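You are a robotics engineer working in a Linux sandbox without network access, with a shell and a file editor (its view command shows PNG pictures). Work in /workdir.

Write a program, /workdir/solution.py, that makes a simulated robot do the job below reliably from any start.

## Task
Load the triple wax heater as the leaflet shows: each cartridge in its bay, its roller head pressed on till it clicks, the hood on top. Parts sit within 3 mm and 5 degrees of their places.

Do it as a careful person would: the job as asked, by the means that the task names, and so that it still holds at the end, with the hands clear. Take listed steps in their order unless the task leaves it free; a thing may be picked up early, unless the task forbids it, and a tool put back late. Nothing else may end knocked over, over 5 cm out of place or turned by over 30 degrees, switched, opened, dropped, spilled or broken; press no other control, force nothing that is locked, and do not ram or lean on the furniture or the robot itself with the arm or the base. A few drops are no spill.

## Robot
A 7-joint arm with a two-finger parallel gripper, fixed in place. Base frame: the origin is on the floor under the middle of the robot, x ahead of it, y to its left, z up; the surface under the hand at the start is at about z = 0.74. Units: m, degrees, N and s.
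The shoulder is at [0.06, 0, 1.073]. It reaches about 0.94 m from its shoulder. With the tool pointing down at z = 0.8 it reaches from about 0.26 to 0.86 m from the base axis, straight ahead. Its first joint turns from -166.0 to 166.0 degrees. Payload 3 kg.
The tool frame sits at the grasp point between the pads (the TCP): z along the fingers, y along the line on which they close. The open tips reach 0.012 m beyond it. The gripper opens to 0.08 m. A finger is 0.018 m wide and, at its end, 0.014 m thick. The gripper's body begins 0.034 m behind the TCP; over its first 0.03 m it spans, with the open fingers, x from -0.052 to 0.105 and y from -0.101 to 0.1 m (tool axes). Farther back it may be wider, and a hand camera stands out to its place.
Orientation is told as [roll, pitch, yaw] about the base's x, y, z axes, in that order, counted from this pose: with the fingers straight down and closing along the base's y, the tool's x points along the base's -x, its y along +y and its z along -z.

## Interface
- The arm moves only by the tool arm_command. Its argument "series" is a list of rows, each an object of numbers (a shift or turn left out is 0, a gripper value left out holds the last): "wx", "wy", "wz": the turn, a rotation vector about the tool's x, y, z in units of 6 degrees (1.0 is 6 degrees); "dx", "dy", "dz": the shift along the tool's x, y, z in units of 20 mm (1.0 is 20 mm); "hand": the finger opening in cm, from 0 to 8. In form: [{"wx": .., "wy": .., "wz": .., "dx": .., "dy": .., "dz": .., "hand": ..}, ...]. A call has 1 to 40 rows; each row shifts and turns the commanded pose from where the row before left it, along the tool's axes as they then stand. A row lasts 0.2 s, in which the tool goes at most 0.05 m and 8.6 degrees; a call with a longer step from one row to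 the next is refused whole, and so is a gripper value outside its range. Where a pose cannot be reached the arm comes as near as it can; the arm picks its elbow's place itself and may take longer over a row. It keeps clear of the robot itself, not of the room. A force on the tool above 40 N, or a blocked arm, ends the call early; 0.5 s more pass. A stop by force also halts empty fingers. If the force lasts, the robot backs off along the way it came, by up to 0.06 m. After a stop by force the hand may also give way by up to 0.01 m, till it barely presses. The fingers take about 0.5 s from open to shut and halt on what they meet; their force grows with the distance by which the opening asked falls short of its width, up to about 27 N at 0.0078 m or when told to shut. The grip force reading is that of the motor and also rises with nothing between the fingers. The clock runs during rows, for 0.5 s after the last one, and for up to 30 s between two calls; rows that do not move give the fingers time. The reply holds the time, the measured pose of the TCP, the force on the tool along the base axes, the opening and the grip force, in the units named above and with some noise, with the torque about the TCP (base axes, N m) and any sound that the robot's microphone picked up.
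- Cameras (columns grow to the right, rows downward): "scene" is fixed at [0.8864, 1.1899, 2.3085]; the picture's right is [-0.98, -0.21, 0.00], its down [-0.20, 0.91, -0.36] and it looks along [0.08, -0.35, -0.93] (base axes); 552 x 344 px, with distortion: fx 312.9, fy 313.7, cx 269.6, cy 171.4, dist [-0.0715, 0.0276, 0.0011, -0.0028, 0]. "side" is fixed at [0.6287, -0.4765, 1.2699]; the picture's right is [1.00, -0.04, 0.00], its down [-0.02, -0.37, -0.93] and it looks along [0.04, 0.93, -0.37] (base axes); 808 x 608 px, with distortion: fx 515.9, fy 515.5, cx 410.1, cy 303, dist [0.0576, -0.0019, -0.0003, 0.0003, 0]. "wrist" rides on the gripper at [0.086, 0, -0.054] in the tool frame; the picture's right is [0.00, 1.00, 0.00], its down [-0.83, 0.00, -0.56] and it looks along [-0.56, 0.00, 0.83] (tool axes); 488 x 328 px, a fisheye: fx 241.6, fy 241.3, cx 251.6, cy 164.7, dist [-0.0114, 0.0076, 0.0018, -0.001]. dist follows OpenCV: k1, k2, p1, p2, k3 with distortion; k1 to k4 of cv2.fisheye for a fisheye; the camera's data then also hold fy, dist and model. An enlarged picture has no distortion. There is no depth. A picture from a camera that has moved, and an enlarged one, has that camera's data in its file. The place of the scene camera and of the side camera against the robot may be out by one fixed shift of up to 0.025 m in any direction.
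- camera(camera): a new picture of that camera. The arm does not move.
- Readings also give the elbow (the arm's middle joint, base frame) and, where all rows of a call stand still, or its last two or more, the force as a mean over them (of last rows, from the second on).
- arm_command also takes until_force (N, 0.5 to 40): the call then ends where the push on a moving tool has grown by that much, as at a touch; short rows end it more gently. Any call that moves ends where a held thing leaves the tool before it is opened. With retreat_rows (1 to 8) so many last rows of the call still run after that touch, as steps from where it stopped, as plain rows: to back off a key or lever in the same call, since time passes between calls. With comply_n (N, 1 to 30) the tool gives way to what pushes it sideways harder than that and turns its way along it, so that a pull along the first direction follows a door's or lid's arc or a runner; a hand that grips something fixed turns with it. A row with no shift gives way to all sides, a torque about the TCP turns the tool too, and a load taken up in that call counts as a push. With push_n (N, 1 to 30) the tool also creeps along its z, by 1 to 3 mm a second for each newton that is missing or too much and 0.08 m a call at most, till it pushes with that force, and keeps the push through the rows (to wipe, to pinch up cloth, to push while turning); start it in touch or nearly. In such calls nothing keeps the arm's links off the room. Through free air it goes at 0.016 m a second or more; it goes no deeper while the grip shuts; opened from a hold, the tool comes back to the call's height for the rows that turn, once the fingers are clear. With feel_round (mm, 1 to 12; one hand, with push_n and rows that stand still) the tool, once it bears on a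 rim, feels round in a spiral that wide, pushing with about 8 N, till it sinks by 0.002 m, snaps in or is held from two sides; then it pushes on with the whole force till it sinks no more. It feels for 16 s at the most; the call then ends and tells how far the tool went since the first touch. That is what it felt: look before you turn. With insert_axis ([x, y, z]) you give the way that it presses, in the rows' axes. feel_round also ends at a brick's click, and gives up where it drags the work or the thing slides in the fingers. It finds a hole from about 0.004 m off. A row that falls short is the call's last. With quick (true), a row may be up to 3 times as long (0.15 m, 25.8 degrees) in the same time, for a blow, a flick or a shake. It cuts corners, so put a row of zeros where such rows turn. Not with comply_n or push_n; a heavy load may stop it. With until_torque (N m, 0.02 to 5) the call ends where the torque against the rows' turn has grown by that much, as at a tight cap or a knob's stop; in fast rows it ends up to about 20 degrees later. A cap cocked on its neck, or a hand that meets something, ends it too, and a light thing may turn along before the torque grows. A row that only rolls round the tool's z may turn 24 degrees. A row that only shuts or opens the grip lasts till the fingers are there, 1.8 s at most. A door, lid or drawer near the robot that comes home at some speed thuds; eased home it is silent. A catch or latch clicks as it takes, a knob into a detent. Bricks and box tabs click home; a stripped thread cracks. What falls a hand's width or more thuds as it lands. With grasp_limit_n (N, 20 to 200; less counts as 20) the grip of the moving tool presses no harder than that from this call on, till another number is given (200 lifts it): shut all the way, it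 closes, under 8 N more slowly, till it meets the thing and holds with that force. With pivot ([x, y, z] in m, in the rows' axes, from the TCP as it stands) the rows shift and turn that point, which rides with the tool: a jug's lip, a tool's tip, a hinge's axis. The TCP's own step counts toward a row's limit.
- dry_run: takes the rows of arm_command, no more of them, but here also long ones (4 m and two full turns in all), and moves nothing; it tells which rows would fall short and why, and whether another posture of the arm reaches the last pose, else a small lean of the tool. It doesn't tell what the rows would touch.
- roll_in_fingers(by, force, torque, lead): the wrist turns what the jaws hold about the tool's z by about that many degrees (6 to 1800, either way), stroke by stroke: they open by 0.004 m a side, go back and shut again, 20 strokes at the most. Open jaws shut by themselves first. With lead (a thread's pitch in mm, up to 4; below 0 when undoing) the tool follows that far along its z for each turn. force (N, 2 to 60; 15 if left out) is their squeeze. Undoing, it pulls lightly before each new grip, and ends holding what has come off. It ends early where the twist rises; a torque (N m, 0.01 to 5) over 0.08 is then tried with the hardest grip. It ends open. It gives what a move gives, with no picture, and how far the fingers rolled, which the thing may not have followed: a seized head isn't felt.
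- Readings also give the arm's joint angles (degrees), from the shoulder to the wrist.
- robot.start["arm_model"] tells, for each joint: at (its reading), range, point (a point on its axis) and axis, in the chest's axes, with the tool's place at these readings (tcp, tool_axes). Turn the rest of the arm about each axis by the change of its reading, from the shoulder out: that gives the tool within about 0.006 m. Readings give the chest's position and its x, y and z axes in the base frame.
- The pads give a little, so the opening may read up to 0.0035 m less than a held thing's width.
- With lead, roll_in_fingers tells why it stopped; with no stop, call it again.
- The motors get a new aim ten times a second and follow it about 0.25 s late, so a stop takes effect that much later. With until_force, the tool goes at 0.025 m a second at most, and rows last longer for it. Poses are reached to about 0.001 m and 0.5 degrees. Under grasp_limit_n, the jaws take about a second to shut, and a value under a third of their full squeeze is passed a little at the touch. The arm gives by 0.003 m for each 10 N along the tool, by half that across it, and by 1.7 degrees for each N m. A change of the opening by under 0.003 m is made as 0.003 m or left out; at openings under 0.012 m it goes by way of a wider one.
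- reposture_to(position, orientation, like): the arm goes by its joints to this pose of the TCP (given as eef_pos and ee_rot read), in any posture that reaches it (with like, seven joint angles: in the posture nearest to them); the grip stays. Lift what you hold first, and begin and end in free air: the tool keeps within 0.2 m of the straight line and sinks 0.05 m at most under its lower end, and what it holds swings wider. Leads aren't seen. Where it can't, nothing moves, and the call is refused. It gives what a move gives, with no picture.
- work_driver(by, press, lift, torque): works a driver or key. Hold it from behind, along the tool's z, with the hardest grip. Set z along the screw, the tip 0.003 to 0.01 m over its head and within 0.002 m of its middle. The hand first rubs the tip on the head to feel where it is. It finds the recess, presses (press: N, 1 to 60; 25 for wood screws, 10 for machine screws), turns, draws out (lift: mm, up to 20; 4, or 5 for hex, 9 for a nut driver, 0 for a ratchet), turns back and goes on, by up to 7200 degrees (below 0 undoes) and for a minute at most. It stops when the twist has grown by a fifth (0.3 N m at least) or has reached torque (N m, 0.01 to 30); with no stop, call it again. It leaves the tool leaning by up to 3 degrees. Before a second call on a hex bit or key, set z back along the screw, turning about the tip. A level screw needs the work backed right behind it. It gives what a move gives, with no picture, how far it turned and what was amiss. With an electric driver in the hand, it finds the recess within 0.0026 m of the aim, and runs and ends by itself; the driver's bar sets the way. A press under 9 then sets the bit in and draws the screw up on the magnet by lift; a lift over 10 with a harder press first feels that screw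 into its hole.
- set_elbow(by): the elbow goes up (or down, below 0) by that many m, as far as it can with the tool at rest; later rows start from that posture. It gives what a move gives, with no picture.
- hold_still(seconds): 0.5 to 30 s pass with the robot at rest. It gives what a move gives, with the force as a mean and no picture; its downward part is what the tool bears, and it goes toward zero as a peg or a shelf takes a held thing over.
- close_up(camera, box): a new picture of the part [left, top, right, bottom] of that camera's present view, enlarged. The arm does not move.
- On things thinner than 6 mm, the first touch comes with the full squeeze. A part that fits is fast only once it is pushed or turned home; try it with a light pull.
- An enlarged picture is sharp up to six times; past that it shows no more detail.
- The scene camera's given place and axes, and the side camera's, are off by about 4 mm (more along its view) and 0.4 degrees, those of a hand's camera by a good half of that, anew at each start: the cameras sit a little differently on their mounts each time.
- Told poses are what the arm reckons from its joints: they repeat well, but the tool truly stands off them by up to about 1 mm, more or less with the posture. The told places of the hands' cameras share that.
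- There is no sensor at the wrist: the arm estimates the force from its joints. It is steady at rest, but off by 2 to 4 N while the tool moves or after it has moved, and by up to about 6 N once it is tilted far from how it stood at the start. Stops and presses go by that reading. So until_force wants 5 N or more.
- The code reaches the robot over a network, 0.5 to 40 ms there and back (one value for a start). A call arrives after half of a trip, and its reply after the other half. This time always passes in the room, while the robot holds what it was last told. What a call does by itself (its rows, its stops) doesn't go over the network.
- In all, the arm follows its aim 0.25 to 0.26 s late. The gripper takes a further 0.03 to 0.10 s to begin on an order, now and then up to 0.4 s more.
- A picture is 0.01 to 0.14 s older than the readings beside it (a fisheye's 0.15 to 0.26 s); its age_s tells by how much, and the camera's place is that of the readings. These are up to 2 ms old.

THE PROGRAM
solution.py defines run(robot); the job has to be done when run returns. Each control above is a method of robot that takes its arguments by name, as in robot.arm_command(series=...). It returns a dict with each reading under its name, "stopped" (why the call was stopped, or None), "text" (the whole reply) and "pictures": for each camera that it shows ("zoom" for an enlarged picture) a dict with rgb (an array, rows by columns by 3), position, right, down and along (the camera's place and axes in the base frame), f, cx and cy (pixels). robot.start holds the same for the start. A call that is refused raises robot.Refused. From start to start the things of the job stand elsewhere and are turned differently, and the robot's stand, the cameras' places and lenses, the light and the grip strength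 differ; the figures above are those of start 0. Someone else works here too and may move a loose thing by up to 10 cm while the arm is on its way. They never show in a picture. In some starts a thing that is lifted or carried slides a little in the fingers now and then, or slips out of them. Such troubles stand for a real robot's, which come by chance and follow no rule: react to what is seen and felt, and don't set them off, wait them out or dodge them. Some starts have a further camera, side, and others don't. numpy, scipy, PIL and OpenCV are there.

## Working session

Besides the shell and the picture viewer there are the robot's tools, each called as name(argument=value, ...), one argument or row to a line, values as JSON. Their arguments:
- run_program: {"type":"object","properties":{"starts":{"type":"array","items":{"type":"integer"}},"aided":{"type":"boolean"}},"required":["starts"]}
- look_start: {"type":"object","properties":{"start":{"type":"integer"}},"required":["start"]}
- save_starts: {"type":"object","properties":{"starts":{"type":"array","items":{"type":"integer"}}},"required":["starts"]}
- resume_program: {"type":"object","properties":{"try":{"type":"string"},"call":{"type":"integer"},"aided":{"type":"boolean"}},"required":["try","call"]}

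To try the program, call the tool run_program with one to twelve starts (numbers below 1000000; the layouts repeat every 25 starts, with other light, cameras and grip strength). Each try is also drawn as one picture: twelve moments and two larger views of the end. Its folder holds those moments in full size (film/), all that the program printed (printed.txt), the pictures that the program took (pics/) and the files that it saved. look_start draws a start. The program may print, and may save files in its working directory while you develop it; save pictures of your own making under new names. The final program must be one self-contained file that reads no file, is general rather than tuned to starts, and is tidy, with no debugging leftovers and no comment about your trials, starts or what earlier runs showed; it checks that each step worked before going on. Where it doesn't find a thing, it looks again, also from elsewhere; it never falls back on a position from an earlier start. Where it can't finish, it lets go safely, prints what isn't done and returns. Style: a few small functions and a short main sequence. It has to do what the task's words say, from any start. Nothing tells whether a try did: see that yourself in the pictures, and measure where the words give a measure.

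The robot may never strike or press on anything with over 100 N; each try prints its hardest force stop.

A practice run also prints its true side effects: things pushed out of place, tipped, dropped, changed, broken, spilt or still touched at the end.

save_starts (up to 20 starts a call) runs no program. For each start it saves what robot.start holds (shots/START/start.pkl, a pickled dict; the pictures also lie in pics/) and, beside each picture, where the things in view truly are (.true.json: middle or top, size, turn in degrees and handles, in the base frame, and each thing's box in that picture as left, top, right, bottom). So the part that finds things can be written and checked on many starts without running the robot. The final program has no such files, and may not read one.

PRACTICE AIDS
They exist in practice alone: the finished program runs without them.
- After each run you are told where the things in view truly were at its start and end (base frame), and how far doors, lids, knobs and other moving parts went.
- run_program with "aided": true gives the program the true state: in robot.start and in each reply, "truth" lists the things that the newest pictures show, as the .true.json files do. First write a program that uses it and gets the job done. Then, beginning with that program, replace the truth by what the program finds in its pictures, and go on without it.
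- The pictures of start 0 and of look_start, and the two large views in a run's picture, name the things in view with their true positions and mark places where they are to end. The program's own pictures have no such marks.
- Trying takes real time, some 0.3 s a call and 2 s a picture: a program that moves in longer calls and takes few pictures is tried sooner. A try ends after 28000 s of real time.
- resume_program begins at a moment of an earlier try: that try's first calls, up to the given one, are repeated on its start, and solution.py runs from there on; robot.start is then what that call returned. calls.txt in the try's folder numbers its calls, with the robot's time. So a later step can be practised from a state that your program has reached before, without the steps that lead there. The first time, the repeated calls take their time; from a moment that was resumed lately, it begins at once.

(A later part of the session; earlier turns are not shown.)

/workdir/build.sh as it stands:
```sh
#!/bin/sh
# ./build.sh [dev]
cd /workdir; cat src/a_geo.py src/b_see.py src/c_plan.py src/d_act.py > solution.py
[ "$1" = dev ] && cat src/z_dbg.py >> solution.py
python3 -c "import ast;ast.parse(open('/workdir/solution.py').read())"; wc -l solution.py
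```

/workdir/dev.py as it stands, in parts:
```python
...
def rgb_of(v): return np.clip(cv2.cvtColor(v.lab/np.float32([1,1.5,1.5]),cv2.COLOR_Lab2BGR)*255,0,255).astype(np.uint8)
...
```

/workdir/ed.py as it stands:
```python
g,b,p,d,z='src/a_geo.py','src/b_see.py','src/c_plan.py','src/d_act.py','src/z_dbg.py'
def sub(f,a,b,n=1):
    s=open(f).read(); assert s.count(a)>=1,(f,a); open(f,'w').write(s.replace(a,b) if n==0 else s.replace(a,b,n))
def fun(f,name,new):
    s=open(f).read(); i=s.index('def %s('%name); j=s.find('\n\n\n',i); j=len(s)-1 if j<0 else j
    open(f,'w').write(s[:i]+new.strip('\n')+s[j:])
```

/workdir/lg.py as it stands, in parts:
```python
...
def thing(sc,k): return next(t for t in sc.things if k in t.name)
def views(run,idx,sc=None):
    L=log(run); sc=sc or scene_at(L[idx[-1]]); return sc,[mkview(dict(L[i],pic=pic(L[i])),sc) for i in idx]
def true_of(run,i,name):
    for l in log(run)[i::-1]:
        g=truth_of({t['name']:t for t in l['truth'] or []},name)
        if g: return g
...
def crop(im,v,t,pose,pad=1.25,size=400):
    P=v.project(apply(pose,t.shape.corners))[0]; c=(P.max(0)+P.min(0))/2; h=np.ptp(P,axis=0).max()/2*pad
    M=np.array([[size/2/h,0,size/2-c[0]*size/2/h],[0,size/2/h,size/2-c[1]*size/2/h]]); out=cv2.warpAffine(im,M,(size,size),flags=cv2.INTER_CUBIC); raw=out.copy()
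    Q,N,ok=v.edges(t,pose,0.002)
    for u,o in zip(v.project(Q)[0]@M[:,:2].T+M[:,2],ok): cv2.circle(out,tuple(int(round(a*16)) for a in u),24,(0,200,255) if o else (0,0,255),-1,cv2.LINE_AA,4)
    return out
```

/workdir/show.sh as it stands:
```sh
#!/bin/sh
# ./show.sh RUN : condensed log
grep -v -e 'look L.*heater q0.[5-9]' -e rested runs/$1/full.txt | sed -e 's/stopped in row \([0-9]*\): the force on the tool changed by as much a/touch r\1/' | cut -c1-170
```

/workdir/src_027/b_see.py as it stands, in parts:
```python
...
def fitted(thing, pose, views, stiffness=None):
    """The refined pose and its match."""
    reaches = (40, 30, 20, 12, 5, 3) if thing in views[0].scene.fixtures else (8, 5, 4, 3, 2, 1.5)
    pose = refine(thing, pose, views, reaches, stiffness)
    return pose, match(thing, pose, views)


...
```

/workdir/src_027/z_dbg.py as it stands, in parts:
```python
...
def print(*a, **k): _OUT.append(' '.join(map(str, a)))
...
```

run_program(
  starts=[130,131,132,133,134,135,136,137],
  aided=true,
)

```text
start 130: the program ran to its end; ended at 543 s after 331 calls; force stops 0; side effects: none; picture: runs/027_start130/film.png
truly, at the start (base frame, m): triple wax heater middle [0.556, 0.169, 0.782], turned 174.0 degrees; honey wax cartridge middle [0.527, 0.381, 0.794], turned 25.0 degrees; rose wax cartridge middle [0.645, 0.39, 0.803], turned 1.0 degrees; aloe wax cartridge middle [0.525, 0.547, 0.794], turned -157.0 degrees; clear hood middle [0.66, -0.125, 0.797], turned -90.0 degrees; wide roller head middle [0.522, -0.216, 0.753], turned -90.0 degrees; narrow roller head middle [0.578, 0.027, 0.752], turned -155.0 degrees; medium roller head middle [0.55, -0.104, 0.76], turned 104.0 degrees; roller head board middle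 [0.62, -0.125, 0.744], turned -90.0 degrees
truly, at the end (base frame, m): triple wax heater middle [0.556, 0.169, 0.782], turned 174.0 degrees; honey wax cartridge middle [0.622, 0.162, 0.809], turned -6.0 degrees; rose wax cartridge middle [0.556, 0.169, 0.809], turned 174.0 degrees; aloe wax cartridge middle [0.491, 0.176, 0.809], turned 174.0 degrees; clear hood middle [0.556, 0.169, 0.866], turned -6.0 degrees; wide roller head middle [0.622, 0.162, 0.87], turned 173.0 degrees; narrow roller head middle [0.556, 0.169, 0.87], turned -7.0 degrees; medium roller head middle [0.491, 0.176, 0.87], turned -6.0 degrees; wax heater leaflet middle [0.839, 0.191, 0.873], turned -94.0 degrees; cartridge board middle [0.61, 0.425, 0.752], turned -90.0 degrees; roller head board middle [0.62, -0.125, 0.744], turned -90.0 degrees
The heater is loaded. real 607 cpu 86 rss 477

start 131: the program ran to its end; ended at 766 s after 466 calls; force stops 0; side effects: none; picture: runs/027_start131/film.png
truly, at the start (base frame, m): triple wax heater middle [0.573, -0.024, 0.782], turned -38.0 degrees; honey wax cartridge middle [0.61, 0.275, 0.803], turned -90.0 degrees; rose wax cartridge middle [0.637, 0.157, 0.803], turned -146.0 degrees; aloe wax cartridge middle [0.527, 0.393, 0.794], turned -4.0 degrees; clear hood middle [0.66, -0.275, 0.797], turned -90.0 degrees; wide roller head middle [0.547, -0.386, 0.76], turned -163.0 degrees; narrow roller head middle [0.572, -0.189, 0.766], turned -90.0 degrees; medium roller head middle [0.589, -0.252, 0.76], turned -114.0 degrees; roller head board middle [0.62, -0.275, 0.744], turned -90.0 degrees
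truly, at the end (base frame, m): triple wax heater middle [0.573, -0.024, 0.782], turned -38.0 degrees; honey wax cartridge middle [0.522, 0.017, 0.809], turned 141.0 degrees; rose wax cartridge middle [0.573, -0.024, 0.809], turned 141.0 degrees; aloe wax cartridge middle [0.625, -0.065, 0.809], turned -38.0 degrees; clear hood middle [0.573, -0.024, 0.866], turned -38.0 degrees; wide roller head middle [0.522, 0.017, 0.871], turned 141.0 degrees; narrow roller head middle [0.573, -0.024, 0.87], turned -39.0 degrees; medium roller head middle [0.625, -0.065, 0.871], turned 141.0 degrees; wax heater leaflet middle [0.891, -0.083, 0.873], turned -82.0 degrees; roller head board middle [0.62, -0.275, 0.744], turned -90.0 degrees; cartridge board middle [0.61, 0.275, 0.752], turned -90.0 degrees
Looking again: the aloe cartridge slipped out of the fingers.
Looking again: the wide head slipped out of the fingers.
Looking again: the medium head slipped out of the fingers.
The heater is loaded. real 816 cpu 126 rss 489

start 132: the program ran to its end; ended at 490 s after 321 calls; force stops 0; side effects: none; picture: runs/027_start132/film.png
truly, at the start (base frame, m): triple wax heater middle [0.448, 0.448, 0.782], turned -40.0 degrees; honey wax cartridge middle [0.299, 0.596, 0.794], turned -41.0 degrees; rose wax cartridge middle [0.368, 0.636, 0.803], turned -45.0 degrees; aloe wax cartridge middle [0.141, 0.631, 0.794], turned 20.0 degrees; clear hood middle [0.785, 0.291, 0.797], turned -29.0 degrees; wide roller head middle [0.712, 0.179, 0.757], turned -35.0 degrees; narrow roller head middle [0.588, 0.286, 0.751], turned 118.0 degrees; medium roller head middle [0.67, 0.281, 0.766], turned -45.0 degrees
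truly, at the end (base frame, m): triple wax heater middle [0.448, 0.448, 0.782], turned -40.0 degrees; honey wax cartridge middle [0.397, 0.491, 0.809], turned -40.0 degrees; rose wax cartridge middle [0.448, 0.449, 0.809], turned -40.0 degrees; aloe wax cartridge middle [0.498, 0.405, 0.809], turned -40.0 degrees; clear hood middle [0.448, 0.447, 0.866], turned -40.0 degrees; wide roller head middle [0.397, 0.491, 0.871], turned 140.0 degrees; narrow roller head middle [0.448, 0.449, 0.871], turned -40.0 degrees; medium roller head middle [0.498, 0.405, 0.87], turned 140.0 degrees; wax heater leaflet middle [0.741, 0.656, 0.873], turned -52.0 degrees; cartridge board middle [0.308, 0.697, 0.752], turned -45.0 degrees; roller head board middle [0.704, 0.315, 0.744], turned -45.0 degrees
The heater is loaded. real 573 cpu 90 rss 486

start 133: the program ran to its end; ended at 494 s after 326 calls; force stops 0; side effects: none; picture: runs/027_start133/film.png
truly, at the start (base frame, m): triple wax heater middle [0.285, 0.566, 0.782], turned -86.0 degrees; honey wax cartridge middle [0.152, 0.671, 0.794], turned 79.0 degrees; rose wax cartridge middle [0.192, 0.742, 0.803], turned -45.0 degrees; aloe wax cartridge middle [0.07, 0.717, 0.752], turned -176.0 degrees; clear hood middle [0.628, 0.375, 0.797], turned -44.0 degrees; wide roller head middle [0.578, 0.328, 0.76], turned -150.0 degrees; narrow roller head middle [0.439, 0.427, 0.761], turned -152.0 degrees; medium roller head middle [0.472, 0.378, 0.76], turned -123.0 degrees; roller head board middle [0.527, 0.421, 0.744], turned -45.0 degrees; wax heater leaflet middle [0.54, 0.753, 0.873], turned -44.0 degrees
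truly, at the end (base frame, m): triple wax heater middle [0.285, 0.566, 0.782], turned -86.0 degrees; honey wax cartridge middle [0.28, 0.633, 0.809], turned 94.0 degrees; rose wax cartridge middle [0.285, 0.567, 0.809], turned -86.0 degrees; aloe wax cartridge middle [0.29, 0.501, 0.809], turned -86.0 degrees; clear hood middle [0.285, 0.567, 0.866], turned -86.0 degrees; wide roller head middle [0.28, 0.633, 0.87], turned -86.0 degrees; narrow roller head middle [0.285, 0.567, 0.87], turned -86.0 degrees; medium roller head middle [0.29, 0.501, 0.87], turned -86.0 degrees; wax heater leaflet middle [0.54, 0.753, 0.873], turned -44.0 degrees; cartridge board middle [0.131, 0.803, 0.752], turned -45.0 degrees; roller head board middle [0.527, 0.421, 0.744], turned -45.0 degrees
The heater is loaded. real 603 cpu 94 rss 487

start 134: the program ran to its end; ended at 468 s after 290 calls; force stops 1, the hardest at 40 N; side effects: none; picture: runs/027_start134/film.png
truly, at the start (base frame, m): triple wax heater middle [0.372, 0.453, 0.782], turned -51.0 degrees; honey wax cartridge middle [0.237, 0.697, 0.803], turned -45.0 degrees; rose wax cartridge middle [0.296, 0.589, 0.803], turned 39.0 degrees; aloe wax cartridge middle [0.128, 0.693, 0.794], turned -70.0 degrees; clear hood middle [0.769, 0.314, 0.792], turned -54.0 degrees; wide roller head middle [0.645, 0.175, 0.757], turned -7.0 degrees; narrow roller head middle [0.569, 0.34, 0.761], turned -73.0 degrees; medium roller head middle [0.548, 0.244, 0.753], turned -8.0 degrees
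truly, at the end (base frame, m): triple wax heater middle [0.372, 0.453, 0.782], turned -51.0 degrees; honey wax cartridge middle [0.33, 0.504, 0.809], turned -51.0 degrees; rose wax cartridge middle [0.372, 0.453, 0.809], turned -51.0 degrees; aloe wax cartridge middle [0.414, 0.401, 0.809], turned -51.0 degrees; clear hood middle [0.372, 0.453, 0.866], turned 129.0 degrees; wide roller head middle [0.33, 0.504, 0.87], turned 130.0 degrees; narrow roller head middle [0.372, 0.453, 0.871], turned -50.0 degrees; medium roller head middle [0.414, 0.401, 0.87], turned 130.0 degrees; wax heater leaflet middle [0.591, 0.678, 0.873], turned -37.0 degrees; cartridge board middle [0.237, 0.697, 0.752], turned -45.0 degrees; roller head board middle [0.633, 0.315, 0.744], turned -45.0 degrees
The heater is loaded. real 553 cpu 81 rss 472

start 135: the program ran to its end; ended at 589 s after 357 calls; force stops 0; side effects: none; picture: runs/027_start135/film.png
truly, at the start (base frame, m): triple wax heater middle [0.414, 0.589, 0.782], turned 32.0 degrees; honey wax cartridge middle [0.272, 0.803, 0.803], turned -45.0 degrees; rose wax cartridge middle [0.194, 0.741, 0.752], turned -94.0 degrees; aloe wax cartridge middle [0.142, 0.83, 0.794], turned -164.0 degrees; clear hood middle [0.772, 0.365, 0.797], turned 126.0 degrees; wide roller head middle [0.667, 0.282, 0.753], turned 119.0 degrees; narrow roller head middle [0.594, 0.464, 0.761], turned -65.0 degrees; medium roller head middle [0.574, 0.375, 0.751], turned 134.0 degrees
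truly, at the end (base frame, m): triple wax heater middle [0.414, 0.589, 0.782], turned 32.0 degrees; honey wax cartridge middle [0.359, 0.554, 0.809], turned 32.0 degrees; rose wax cartridge middle [0.414, 0.589, 0.809], turned -148.0 degrees; aloe wax cartridge middle [0.471, 0.625, 0.809], turned -148.0 degrees; clear hood middle [0.415, 0.589, 0.866], turned 32.0 degrees; wide roller head middle [0.359, 0.554, 0.871], turned -148.0 degrees; narrow roller head middle [0.414, 0.589, 0.87], turned -148.0 degrees; medium roller head middle [0.471, 0.625, 0.87], turned 32.0 degrees; wax heater leaflet middle [0.635, 0.801, 0.873], turned -42.0 degrees; cartridge board middle [0.272, 0.802, 0.752], turned -45.0 degrees; roller head board middle [0.668, 0.421, 0.744], turned -45.0 degrees
The heater is loaded. real 678 cpu 105 rss 458

start 136: the program ran to its end; ended at 610 s after 374 calls; force stops 0; side effects: none; picture: runs/027_start136/film.png
truly, at the start (base frame, m): triple wax heater middle [0.466, 0.541, 0.782], turned 180.0 degrees; honey wax cartridge middle [0.308, 0.767, 0.803], turned -45.0 degrees; rose wax cartridge middle [0.387, 0.684, 0.803], turned -50.0 degrees; aloe wax cartridge middle [0.233, 0.75, 0.794], turned 115.0 degrees; clear hood middle [0.832, 0.356, 0.796], turned 149.0 degrees; wide roller head middle [0.726, 0.33, 0.76], turned 110.0 degrees; narrow roller head middle [0.546, 0.401, 0.753], turned -66.0 degrees; medium roller head middle [0.627, 0.332, 0.757], turned -168.0 degrees
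truly, at the end (base frame, m): triple wax heater middle [0.466, 0.541, 0.782], turned 180.0 degrees; honey wax cartridge middle [0.532, 0.541, 0.809], turned 0.0 degrees; rose wax cartridge middle [0.466, 0.541, 0.809], turned 180.0 degrees; aloe wax cartridge middle [0.4, 0.542, 0.809], turned 0.0 degrees; clear hood middle [0.466, 0.541, 0.866], turned -1.0 degrees; wide roller head middle [0.532, 0.541, 0.87], turned 179.0 degrees; narrow roller head middle [0.466, 0.541, 0.87], turned -1.0 degrees; medium roller head middle [0.4, 0.542, 0.87], turned 0.0 degrees; wax heater leaflet middle [0.569, 0.767, 0.873], turned -47.0 degrees; cartridge board middle [0.307, 0.767, 0.752], turned -45.0 degrees; roller head board middle [0.704, 0.385, 0.744], turned -45.0 degrees
Looking again: the wide head is not as expected.
The heater is loaded. real 689 cpu 98 rss 474

start 137: the program ran to its end; ended at 453 s after 293 calls; force stops 1, the hardest at 40 N; side effects: none; picture: runs/027_start137/film.png
truly, at the start (base frame, m): triple wax heater middle [0.34, 0.557, 0.782], turned -31.0 degrees; honey wax cartridge middle [0.169, 0.733, 0.794], turned 170.0 degrees; rose wax cartridge middle [0.262, 0.742, 0.803], turned -45.0 degrees; aloe wax cartridge middle [0.095, 0.784, 0.794], turned -138.0 degrees; clear hood middle [0.624, 0.453, 0.797], turned -44.0 degrees; wide roller head middle [0.649, 0.322, 0.76], turned -24.0 degrees; narrow roller head middle [0.449, 0.416, 0.754], turned -110.0 degrees; medium roller head middle [0.563, 0.39, 0.766], turned -44.0 degrees
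truly, at the end (base frame, m): triple wax heater middle [0.34, 0.557, 0.782], turned -31.0 degrees; honey wax cartridge middle [0.284, 0.592, 0.809], turned 149.0 degrees; rose wax cartridge middle [0.341, 0.557, 0.809], turned -31.0 degrees; aloe wax cartridge middle [0.397, 0.523, 0.809], turned -32.0 degrees; clear hood middle [0.339, 0.558, 0.866], turned -32.0 degrees; wide roller head middle [0.284, 0.592, 0.87], turned -31.0 degrees; narrow roller head middle [0.341, 0.557, 0.87], turned 149.0 degrees; medium roller head middle [0.397, 0.523, 0.87], turned 149.0 degrees; cartridge board middle [0.202, 0.803, 0.752], turned -45.0 degrees; roller head board middle [0.596, 0.424, 0.744], turned -44.0 degrees; wax heater leaflet middle [0.643, 0.762, 0.873], turned -39.0 degrees
The heater is loaded. real 545 cpu 84 rss 482
```

run_program(
  starts=[138,139,140,141,142,143,144,145],
  aided=true,
)

```text
start 138: the program ran to its end; ended at 455 s after 290 calls; force stops 0; side effects: none; picture: runs/028_start138/film.png
truly, at the start (base frame, m): triple wax heater middle [0.359, 0.504, 0.782], turned 133.0 degrees; honey wax cartridge middle [0.201, 0.616, 0.794], turned -144.0 degrees; rose wax cartridge middle [0.275, 0.682, 0.803], turned -44.0 degrees; aloe wax cartridge middle [0.064, 0.761, 0.794], turned -81.0 degrees; clear hood middle [0.719, 0.345, 0.794], turned -43.0 degrees; wide roller head middle [0.661, 0.187, 0.751], turned 43.0 degrees; narrow roller head middle [0.483, 0.351, 0.761], turned 47.0 degrees; medium roller head middle [0.549, 0.338, 0.76], turned -88.0 degrees
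truly, at the end (base frame, m): triple wax heater middle [0.359, 0.504, 0.782], turned 133.0 degrees; honey wax cartridge middle [0.405, 0.456, 0.809], turned -47.0 degrees; rose wax cartridge middle [0.36, 0.503, 0.809], turned -47.0 degrees; aloe wax cartridge middle [0.314, 0.552, 0.809], turned -47.0 degrees; clear hood middle [0.36, 0.504, 0.866], turned -47.0 degrees; wide roller head middle [0.405, 0.456, 0.871], turned 132.0 degrees; narrow roller head middle [0.36, 0.503, 0.871], turned -47.0 degrees; medium roller head middle [0.314, 0.552, 0.87], turned -47.0 degrees; wax heater leaflet middle [0.65, 0.643, 0.873], turned -42.0 degrees; cartridge board middle [0.213, 0.742, 0.752], turned -44.0 degrees; roller head board middle [0.598, 0.35, 0.744], turned -45.0 degrees
The heater is loaded. real 575 cpu 73 rss 495

start 139: the program ran to its end; ended at 545 s after 357 calls; force stops 0; side effects: none; picture: runs/028_start139/film.png
truly, at the start (base frame, m): triple wax heater middle [0.366, 0.441, 0.782], turned -42.0 degrees; honey wax cartridge middle [0.225, 0.675, 0.803], turned -41.0 degrees; rose wax cartridge middle [0.29, 0.618, 0.803], turned -41.0 degrees; aloe wax cartridge middle [0.065, 0.796, 0.752], turned 66.0 degrees; clear hood middle [0.661, 0.343, 0.797], turned -45.0 degrees; wide roller head middle [0.663, 0.153, 0.753], turned 2.0 degrees; narrow roller head middle [0.519, 0.351, 0.761], turned 1.0 degrees; medium roller head middle [0.599, 0.281, 0.766], turned -45.0 degrees; cartridge board middle [0.225, 0.674, 0.752], turned -41.0 degrees; wax heater leaflet middle [0.496, 0.699, 0.873], turned -39.0 degrees
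truly, at the end (base frame, m): triple wax heater middle [0.366, 0.441, 0.782], turned -42.0 degrees; honey wax cartridge middle [0.317, 0.486, 0.809], turned -42.0 degrees; rose wax cartridge middle [0.366, 0.441, 0.809], turned -42.0 degrees; aloe wax cartridge middle [0.415, 0.396, 0.809], turned -42.0 degrees; clear hood middle [0.367, 0.441, 0.866], turned -42.0 degrees; wide roller head middle [0.317, 0.486, 0.871], turned -42.0 degrees; narrow roller head middle [0.366, 0.441, 0.87], turned -43.0 degrees; medium roller head middle [0.415, 0.396, 0.871], turned 138.0 degrees; wax heater leaflet middle [0.496, 0.699, 0.873], turned -39.0 degrees; cartridge board middle [0.225, 0.674, 0.752], turned -41.0 degrees; roller head board middle [0.633, 0.315, 0.744], turned -45.0 degrees
The heater is loaded. real 666 cpu 86 rss 482

start 140: the program ran to its end; ended at 493 s after 322 calls; force stops 0; side effects: none; picture: runs/028_start140/film.png
truly, at the start (base frame, m): triple wax heater middle [0.482, 0.479, 0.782], turned 68.0 degrees; honey wax cartridge middle [0.283, 0.621, 0.794], turned -121.0 degrees; rose wax cartridge middle [0.335, 0.674, 0.803], turned -46.0 degrees; aloe wax cartridge middle [0.147, 0.765, 0.794], turned -21.0 degrees; clear hood middle [0.697, 0.378, 0.797], turned -45.0 degrees; wide roller head middle [0.749, 0.238, 0.757], turned 151.0 degrees; narrow roller head middle [0.573, 0.377, 0.766], turned -45.0 degrees; medium roller head middle [0.583, 0.292, 0.755], turned -83.0 degrees; roller head board middle [0.668, 0.35, 0.744], turned -45.0 degrees
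truly, at the end (base frame, m): triple wax heater middle [0.482, 0.479, 0.782], turned 68.0 degrees; honey wax cartridge middle [0.457, 0.418, 0.809], turned -112.0 degrees; rose wax cartridge middle [0.482, 0.479, 0.809], turned -112.0 degrees; aloe wax cartridge middle [0.507, 0.541, 0.809], turned -112.0 degrees; clear hood middle [0.482, 0.48, 0.866], turned 68.0 degrees; wide roller head middle [0.457, 0.418, 0.87], turned -112.0 degrees; narrow roller head middle [0.483, 0.48, 0.871], turned -112.0 degrees; medium roller head middle [0.507, 0.542, 0.871], turned -112.0 degrees; wax heater leaflet middle [0.625, 0.717, 0.873], turned -47.0 degrees; roller head board middle [0.668, 0.35, 0.744], turned -45.0 degrees
The heater is loaded. real 633 cpu 81 rss 459

start 141: the program ran to its end; ended at 716 s after 462 calls; force stops 0; side effects: none; picture: runs/028_start141/film.png
truly, at the start (base frame, m): triple wax heater middle [0.409, 0.611, 0.782], turned 22.0 degrees; honey wax cartridge middle [0.373, 0.713, 0.752], turned -119.0 degrees; rose wax cartridge middle [0.208, 0.709, 0.752], turned -170.0 degrees; aloe wax cartridge middle [0.124, 0.835, 0.794], turned -101.0 degrees; clear hood middle [0.661, 0.484, 0.797], turned -45.0 degrees; wide roller head middle [0.691, 0.345, 0.76], turned 72.0 degrees; narrow roller head middle [0.483, 0.47, 0.753], turned 105.0 degrees; medium roller head middle [0.576, 0.461, 0.76], turned 48.0 degrees; roller head board middle [0.633, 0.456, 0.744], turned -45.0 degrees
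truly, at the end (base frame, m): triple wax heater middle [0.409, 0.611, 0.782], turned 22.0 degrees; honey wax cartridge middle [0.348, 0.587, 0.809], turned -158.0 degrees; rose wax cartridge middle [0.409, 0.612, 0.809], turned -158.0 degrees; aloe wax cartridge middle [0.471, 0.637, 0.809], turned -158.0 degrees; clear hood middle [0.41, 0.612, 0.866], turned 22.0 degrees; wide roller head middle [0.348, 0.587, 0.87], turned 22.0 degrees; narrow roller head middle [0.409, 0.612, 0.87], turned -158.0 degrees; medium roller head middle [0.471, 0.637, 0.87], turned -158.0 degrees; wax heater leaflet middle [0.589, 0.815, 0.873], turned -43.0 degrees; roller head board middle [0.633, 0.456, 0.744], turned -45.0 degrees; cartridge board middle [0.236, 0.838, 0.752], turned -45.0 degrees
Looking again: the honey cartridge slipped out of the fingers.
Looking again: the medium head slipped out of the fingers.
Looking again: the hood slipped out of the fingers.
The heater is loaded. real 826 cpu 110 rss 480

start 142: the program ran to its end; ended at 647 s after 409 calls; force stops 0; side effects: none; picture: runs/028_start142/film.png
truly, at the start (base frame, m): triple wax heater middle [0.573, 0.094, 0.782], turned -180.0 degrees; honey wax cartridge middle [0.61, 0.425, 0.803], turned -90.0 degrees; rose wax cartridge middle [0.61, 0.339, 0.803], turned -90.0 degrees; aloe wax cartridge middle [0.497, 0.542, 0.752], turned -98.0 degrees; clear hood middle [0.66, -0.125, 0.797], turned -90.0 degrees; wide roller head middle [0.587, -0.249, 0.76], turned 83.0 degrees; narrow roller head middle [0.557, 0.004, 0.759], turned 20.0 degrees; medium roller head middle [0.51, -0.087, 0.751], turned -65.0 degrees; roller head board middle [0.62, -0.125, 0.744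], turned -90.0 degrees
truly, at the end (base frame, m): triple wax heater middle [0.573, 0.094, 0.782], turned -180.0 degrees; honey wax cartridge middle [0.639, 0.094, 0.809], turned -180.0 degrees; rose wax cartridge middle [0.573, 0.094, 0.809], turned 180.0 degrees; aloe wax cartridge middle [0.507, 0.093, 0.809], turned -180.0 degrees; clear hood middle [0.574, 0.094, 0.866], turned 0.0 degrees; wide roller head middle [0.639, 0.094, 0.871], turned -180.0 degrees; narrow roller head middle [0.573, 0.094, 0.87], turned 0.0 degrees; medium roller head middle [0.507, 0.093, 0.87], turned 0.0 degrees; wax heater leaflet middle [0.85, 0.053, 0.873], turned -88.0 degrees; roller head board middle [0.62, -0.125, 0.744], turned -90.0 degrees
Looking again: the wide head is not as expected.
Looking again: the hood does not come up as planned.
The heater is loaded. real 763 cpu 92 rss 472

start 143: the program ran to its end; ended at 514 s after 333 calls; force stops 1, the hardest at 40 N; side effects: none; picture: runs/028_start143/film.png
truly, at the start (base frame, m): triple wax heater middle [0.451, 0.51, 0.782], turned 121.0 degrees; honey wax cartridge middle [0.272, 0.732, 0.803], turned -45.0 degrees; rose wax cartridge middle [0.229, 0.67, 0.794], turned 165.0 degrees; aloe wax cartridge middle [0.164, 0.758, 0.794], turned 147.0 degrees; clear hood middle [0.697, 0.378, 0.797], turned -45.0 degrees; wide roller head middle [0.734, 0.219, 0.757], turned 167.0 degrees; narrow roller head middle [0.59, 0.349, 0.761], turned 45.0 degrees; medium roller head middle [0.634, 0.316, 0.766], turned -45.0 degrees
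truly, at the end (base frame, m): triple wax heater middle [0.451, 0.51, 0.782], turned 121.0 degrees; honey wax cartridge middle [0.485, 0.453, 0.809], turned -59.0 degrees; rose wax cartridge middle [0.451, 0.511, 0.809], turned 121.0 degrees; aloe wax cartridge middle [0.417, 0.567, 0.809], turned 121.0 degrees; clear hood middle [0.452, 0.51, 0.866], turned -59.0 degrees; wide roller head middle [0.485, 0.453, 0.871], turned -60.0 degrees; narrow roller head middle [0.452, 0.511, 0.871], turned -59.0 degrees; medium roller head middle [0.417, 0.567, 0.87], turned -60.0 degrees; wax heater leaflet middle [0.718, 0.671, 0.873], turned -45.0 degrees; roller head board middle [0.668, 0.35, 0.744], turned -45.0 degrees; cartridge board middle [0.272, 0.732, 0.752], turned -45.0 degrees
Looking again: the wide head slipped out of the fingers.
The heater is loaded. real 639 cpu 81 rss 470

start 144: the program ran to its end; ended at 612 s after 389 calls; force stops 0; side effects: none; picture: runs/028_start144/film.png
truly, at the start (base frame, m): triple wax heater middle [0.408, 0.46, 0.782], turned -143.0 degrees; honey wax cartridge middle [0.262, 0.562, 0.794], turned 154.0 degrees; rose wax cartridge middle [0.31, 0.68, 0.803], turned 149.0 degrees; aloe wax cartridge middle [0.091, 0.669, 0.768], turned -134.0 degrees; clear hood middle [0.661, 0.343, 0.797], turned -45.0 degrees; wide roller head middle [0.69, 0.205, 0.76], turned -35.0 degrees; narrow roller head middle [0.49, 0.302, 0.751], turned -36.0 degrees; medium roller head middle [0.599, 0.281, 0.766], turned -45.0 degrees; roller head board middle [0.633, 0.315, 0.744], turned -45.0 degrees
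truly, at the end (base frame, m): triple wax heater middle [0.408, 0.46, 0.782], turned -143.0 degrees; honey wax cartridge middle [0.461, 0.5, 0.809], turned 37.0 degrees; rose wax cartridge middle [0.408, 0.46, 0.809], turned -143.0 degrees; aloe wax cartridge middle [0.356, 0.42, 0.809], turned 37.0 degrees; clear hood middle [0.408, 0.46, 0.866], turned 38.0 degrees; wide roller head middle [0.461, 0.5, 0.87], turned -142.0 degrees; narrow roller head middle [0.408, 0.46, 0.87], turned 37.0 degrees; medium roller head middle [0.356, 0.42, 0.871], turned 37.0 degrees; wax heater leaflet middle [0.663, 0.614, 0.873], turned -41.0 degrees; roller head board middle [0.633, 0.315, 0.744], turned -45.0 degrees; cartridge board middle [0.244, 0.698, 0.752], turned -45.0 degrees
Looking again: the aloe cartridge slipped out of the fingers.
The heater is loaded. real 734 cpu 95 rss 462

start 145: the program ran to its end; ended at 658 s after 401 calls; force stops 0; side effects: none; picture: runs/028_start145/film.png
truly, at the start (base frame, m): triple wax heater middle [0.361, 0.542, 0.782], turned 47.0 degrees; honey wax cartridge middle [0.236, 0.647, 0.752], turned -157.0 degrees; rose wax cartridge middle [0.399, 0.767, 0.752], turned 140.0 degrees; aloe wax cartridge middle [0.098, 0.79, 0.794], turned 41.0 degrees; clear hood middle [0.725, 0.353, 0.797], turned 132.0 degrees; wide roller head middle [0.642, 0.232, 0.752], turned -40.0 degrees; narrow roller head middle [0.529, 0.391, 0.761], turned 97.0 degrees; medium roller head middle [0.556, 0.315, 0.751], turned -171.0 degrees; cartridge board middle [0.237, 0.767, 0.752], turned -45.0 degrees
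truly, at the end (base frame, m): triple wax heater middle [0.361, 0.543, 0.782], turned 47.0 degrees; honey wax cartridge middle [0.317, 0.495, 0.809], turned 48.0 degrees; rose wax cartridge middle [0.361, 0.543, 0.809], turned 47.0 degrees; aloe wax cartridge middle [0.406, 0.592, 0.809], turned -133.0 degrees; clear hood middle [0.361, 0.543, 0.866], turned -132.0 degrees; wide roller head middle [0.317, 0.495, 0.87], turned -133.0 degrees; narrow roller head middle [0.361, 0.544, 0.871], turned -133.0 degrees; medium roller head middle [0.406, 0.592, 0.871], turned 47.0 degrees; cartridge board middle [0.237, 0.767, 0.752], turned -45.0 degrees; wax heater leaflet middle [0.687, 0.673, 0.873], turned -31.0 degrees; roller head board middle [0.633, 0.385, 0.744], turned -45.0 degrees
The heater is loaded. real 791 cpu 92 rss 467
```

View /workdir/runs/028_start142/film.png

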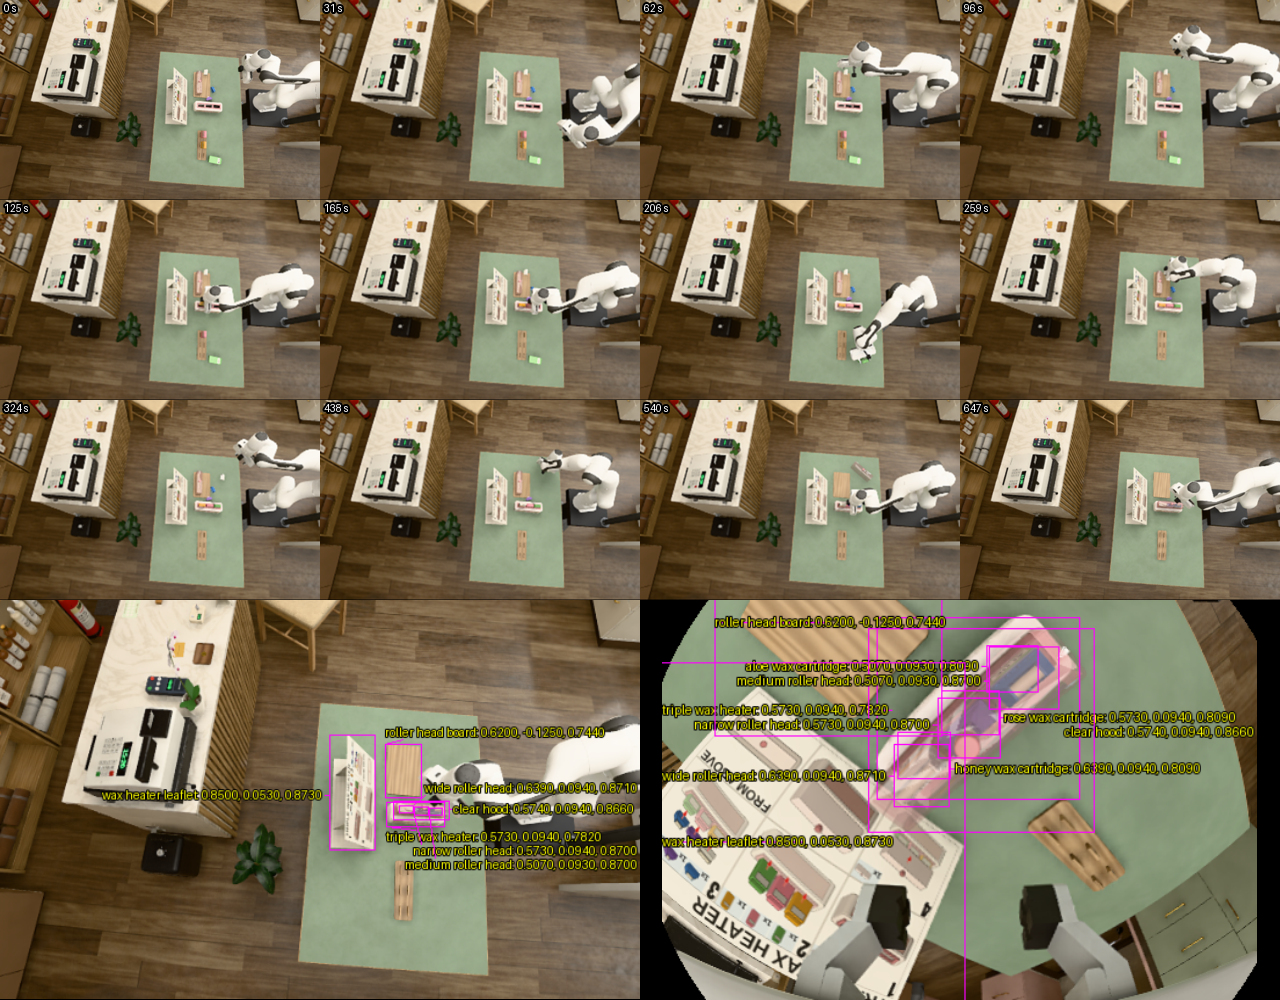

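```bash
cd /workdir; ./show.sh 028_start142 | grep -B5 -A9 'Looking again' | cut -c1-160; ./show.sh 027_start136 | grep -B5 -A10 'Looking again' | cut -c1-160
```

```text
[ 247] SEATED aloe cartridge
[ 253]    look L63 #161 wide head q0.85 0.87 d0.7mm 0.6deg err(-0.2 0.6 0.0 y-0.2 t-0.0)
[ 253] TAKE #161 wide head t110 c28.4 w54/74 l10>20 t100 [ 0.44 -0.22] q [ -1.  25. -23. 127.  30.  23. -41.]
[ 263]    holds 54 33.9
[ 271]    look L65 #170 wide head q-0.48 0.93 d0.6mm 0.0deg err(0.7 0.5 -0.3 y-0.4 t0.1)
Looking again: the wide head is not as expected.
[ 275]   #174 [] touch r6 [-0.6, 0.8, -1.7]
[ 279]    let go #174
[ 322] survey #198 mount [ 0.3 -0.7  4.3 -0.1  0.4  0.1]
         heater [0.573 0.094 0.804] t0 q0.72 0.73 err(-0.2 -0.3 -0.3 y0.2 t0.1)
         leaflet [0.851 0.054 0.872] t0 q0.72 0.53 err(1.2 1.2 -0.6 y-0.3 t0.1)
         roller board [ 0.62  -0.125  0.743] t0 q0.91 0.77 err(0.3 0.1 -0.5 y0.2 t0.0)
         cartridge board [0.609 0.425 0.752] t0 q0.90 0.69 err(-1.2 0.2 -0.4 y0.1 t0.0)
         hood [ 0.66  -0.125  0.794] t1 q0.86 0.81 err(0.1 -0.1 -3.2 y0.8 t1.0)
         medium head [ 0.51  -0.088  0.748] t112 q0.80 0.75 err(0.3 -0.4 -2.8 y-0.5 t1.8)
--
[ 543]    let go #343 off [ 0.2  0.9 -0.1] [ 0.2 -0.2  0.5] [-5.5, -0.3, 2.4]
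[ 546]    seat L112 narrow head True q0.78 0.81 dz -0.4 click True
[ 546] SEATED narrow head
[ 554]    look L114 #352 hood q0.71 0.89 d1.4mm 1.7deg err(0.7 0.8 -1.4 y0.5 t1.6)
[ 554] TAKE #352 hood t2 c1.5 w20/40 l3>3 SEAT q [-19.   2. -15. 143.  -1.  38. -23.]
Looking again: the hood does not come up as planned.
[ 605] survey #383 mount [ 0.3 -0.7  4.3 -0.1  0.4  0.1]
         heater [0.573 0.094 0.817] t0 q0.70 0.69 err(-0.0 -0.2 -0.5 y0.2 t0.1)
         leaflet [0.851 0.054 0.871] t0 q0.73 0.53 err(1.3 1.4 -0.6 y-0.4 t0.1)
         roller board [ 0.621 -0.125  0.743] t0 q0.94 0.70 err(0.5 -0.1 -0.6 y-0.0 t0.0)
         cartridge board [0.609 0.425 0.751] t0 q0.90 0.65 err(-1.1 0.3 -0.6 y0.1 t0.0)
         hood [ 0.432 -0.205  0.787] t0 q0.78 0.70 err(0.8 -0.5 -1.0 y0.5 t0.2)
[ 611]    look L124 #388 hood q0.71 0.91 d0.9mm 1.2deg err(0.9 -0.2 -0.2 y0.3 t1.3)
[ 611] TAKE #388 hood t1 c1.7 w20/40 l2>3 SEAT q [ -3.  -4. -26. 150.  -6.  36. -28.]
[ 620]    holds 19 34.1
[ 255]    holds 54 26.0
[ 267]    look L64 #164 wide head q0.63 0.92 d1.4mm 1.5deg err(0.6 0.6 1.5 y0.1 t-0.6)
[ 270]   #167 [] touch r4 [-0.1, 2.0, 1.5]
[ 271]    let go #167 off [0.  1.1 1. ] [0.1 0.  0.1] [-0.1, 2.0, 1.5]
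[ 288]    look L66 #175 wide head q0.44 0.68 d12.3mm 0.9deg err(4.2 0.5 9.3 y0.9 t0.2)
Looking again: the wide head is not as expected.
[ 308] elbow [68.9, 27.9, 40.8, 79.8, -14.6, 78.2, 98.2] -> [80.7, 24.5, 24.6, 80.0, -6.5, 77.2, 93.7] None
[ 335] survey #202 mount [-0.1  1.5  2.   0.1  0.1  0.1]
         heater [0.467 0.54  0.805] t0 q0.76 0.68 err(0.6 -0.6 0.2 y-0.2 t0.1)
         leaflet [0.572 0.768 0.872] t0 q0.72 0.53 err(2.7 0.9 -0.6 y0.0 t0.1)
         roller board [0.703 0.384 0.744] t0 q0.92 0.73 err(-0.6 -0.6 -0.0 y0.1 t0.1)
         cartridge board [0.307 0.766 0.752] t0 q0.86 0.71 err(0.3 -1.2 -0.1 y-0.5 t0.1)
         hood [0.833 0.356 0.794] t6 q0.76 0.80 err(1.0 -0.3 -2.2 y0.7 t0.7)
         medium head [0.627 0.332 0.756] t103 q0.86 0.70 err(0.3 -1.1 -1.1 y0.8 t0.8)
         narrow head [0.546 0.401 0.751] t117 q0.86 0.74 err(0.7 0.0 -1.8 y0.6 t1.7)
         wide head [0.64  0.172 0.76 ] t2 q0.37 0.56 err(-0.0 0.3 2.1 y0.2 t1.7)
```

```bash
cd /workdir && sed -n 350,364p runs/028_start142/calls.txt | cut -c1-250; grep -c 'does not come up' runs/02[2-8]*/full.txt | grep -v ':0'; python3 - <<'E'
from lg import *
run='028_start142'; T=[]
for i,n in ((64,'wide'),(113,'hood'),(123,'hood')):
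    sc,V=views(run,[i]); t=thing(sc,n); T.append(crop(rgb_of(V[0]),V[0],t,t.pose,1.5)); print(true_of(run,i,t.name)['centre'])
cv2.imwrite('v/a.png',np.hstack(T))
E
```

```text
350 553.5 s arm_command
351 553.5 s camera
352 553.6 s close_up
353 556.2 s arm_command
354 558.9 s arm_command
355 559.9 s arm_command
356 560.8 s arm_command
357 561.7 s arm_command
358 563.4 s arm_command
359 564.3 s arm_command
360 564.5 s dry_run
361 568.6 s arm_command
362 568.6 s camera
363 568.8 s dry_run
364 572.3 s arm_command
runs/022_start83/full.txt:1
runs/024_start103/full.txt:1
runs/026_start125/full.txt:1
runs/028_start142/full.txt:1
[0.422, -0.217, 0.792]
[0.439, -0.261, 0.788]
[0.431, -0.204, 0.788]
```

View /workdir/v/a.png

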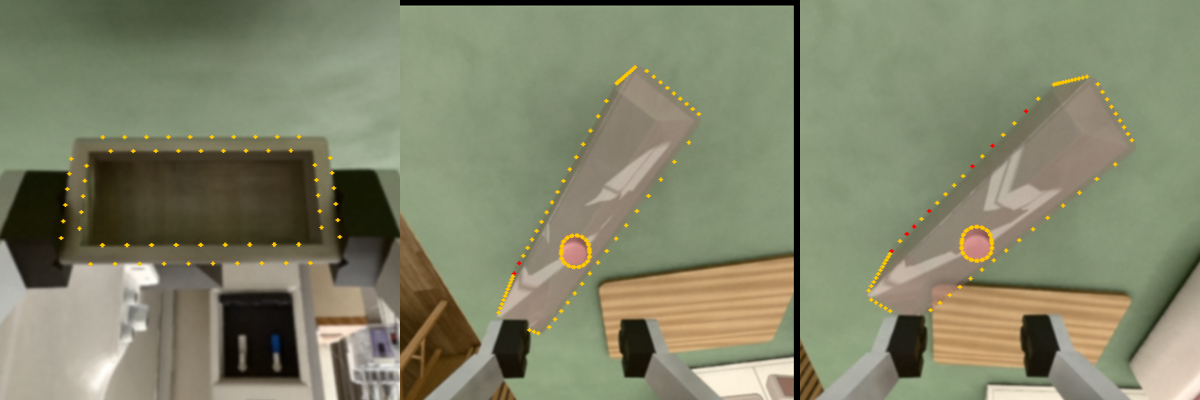

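```bash
cd /workdir && python3 - <<'E'
from ed import *
fun(d,'is_fair','''
def is_fair(fit, shaded=False):
    """Whether close views do show a thing where it was fitted. Colours count for little in the hand's shadow."""
    colours, edges = fit[1]
    return edges > 0.6 and edges + (max(colours + 0.4, 0.2) if shaded else colours) > 1.05
''')
E
./build.sh dev && cp -r src src_029
```

```text
1822 solution.py
```

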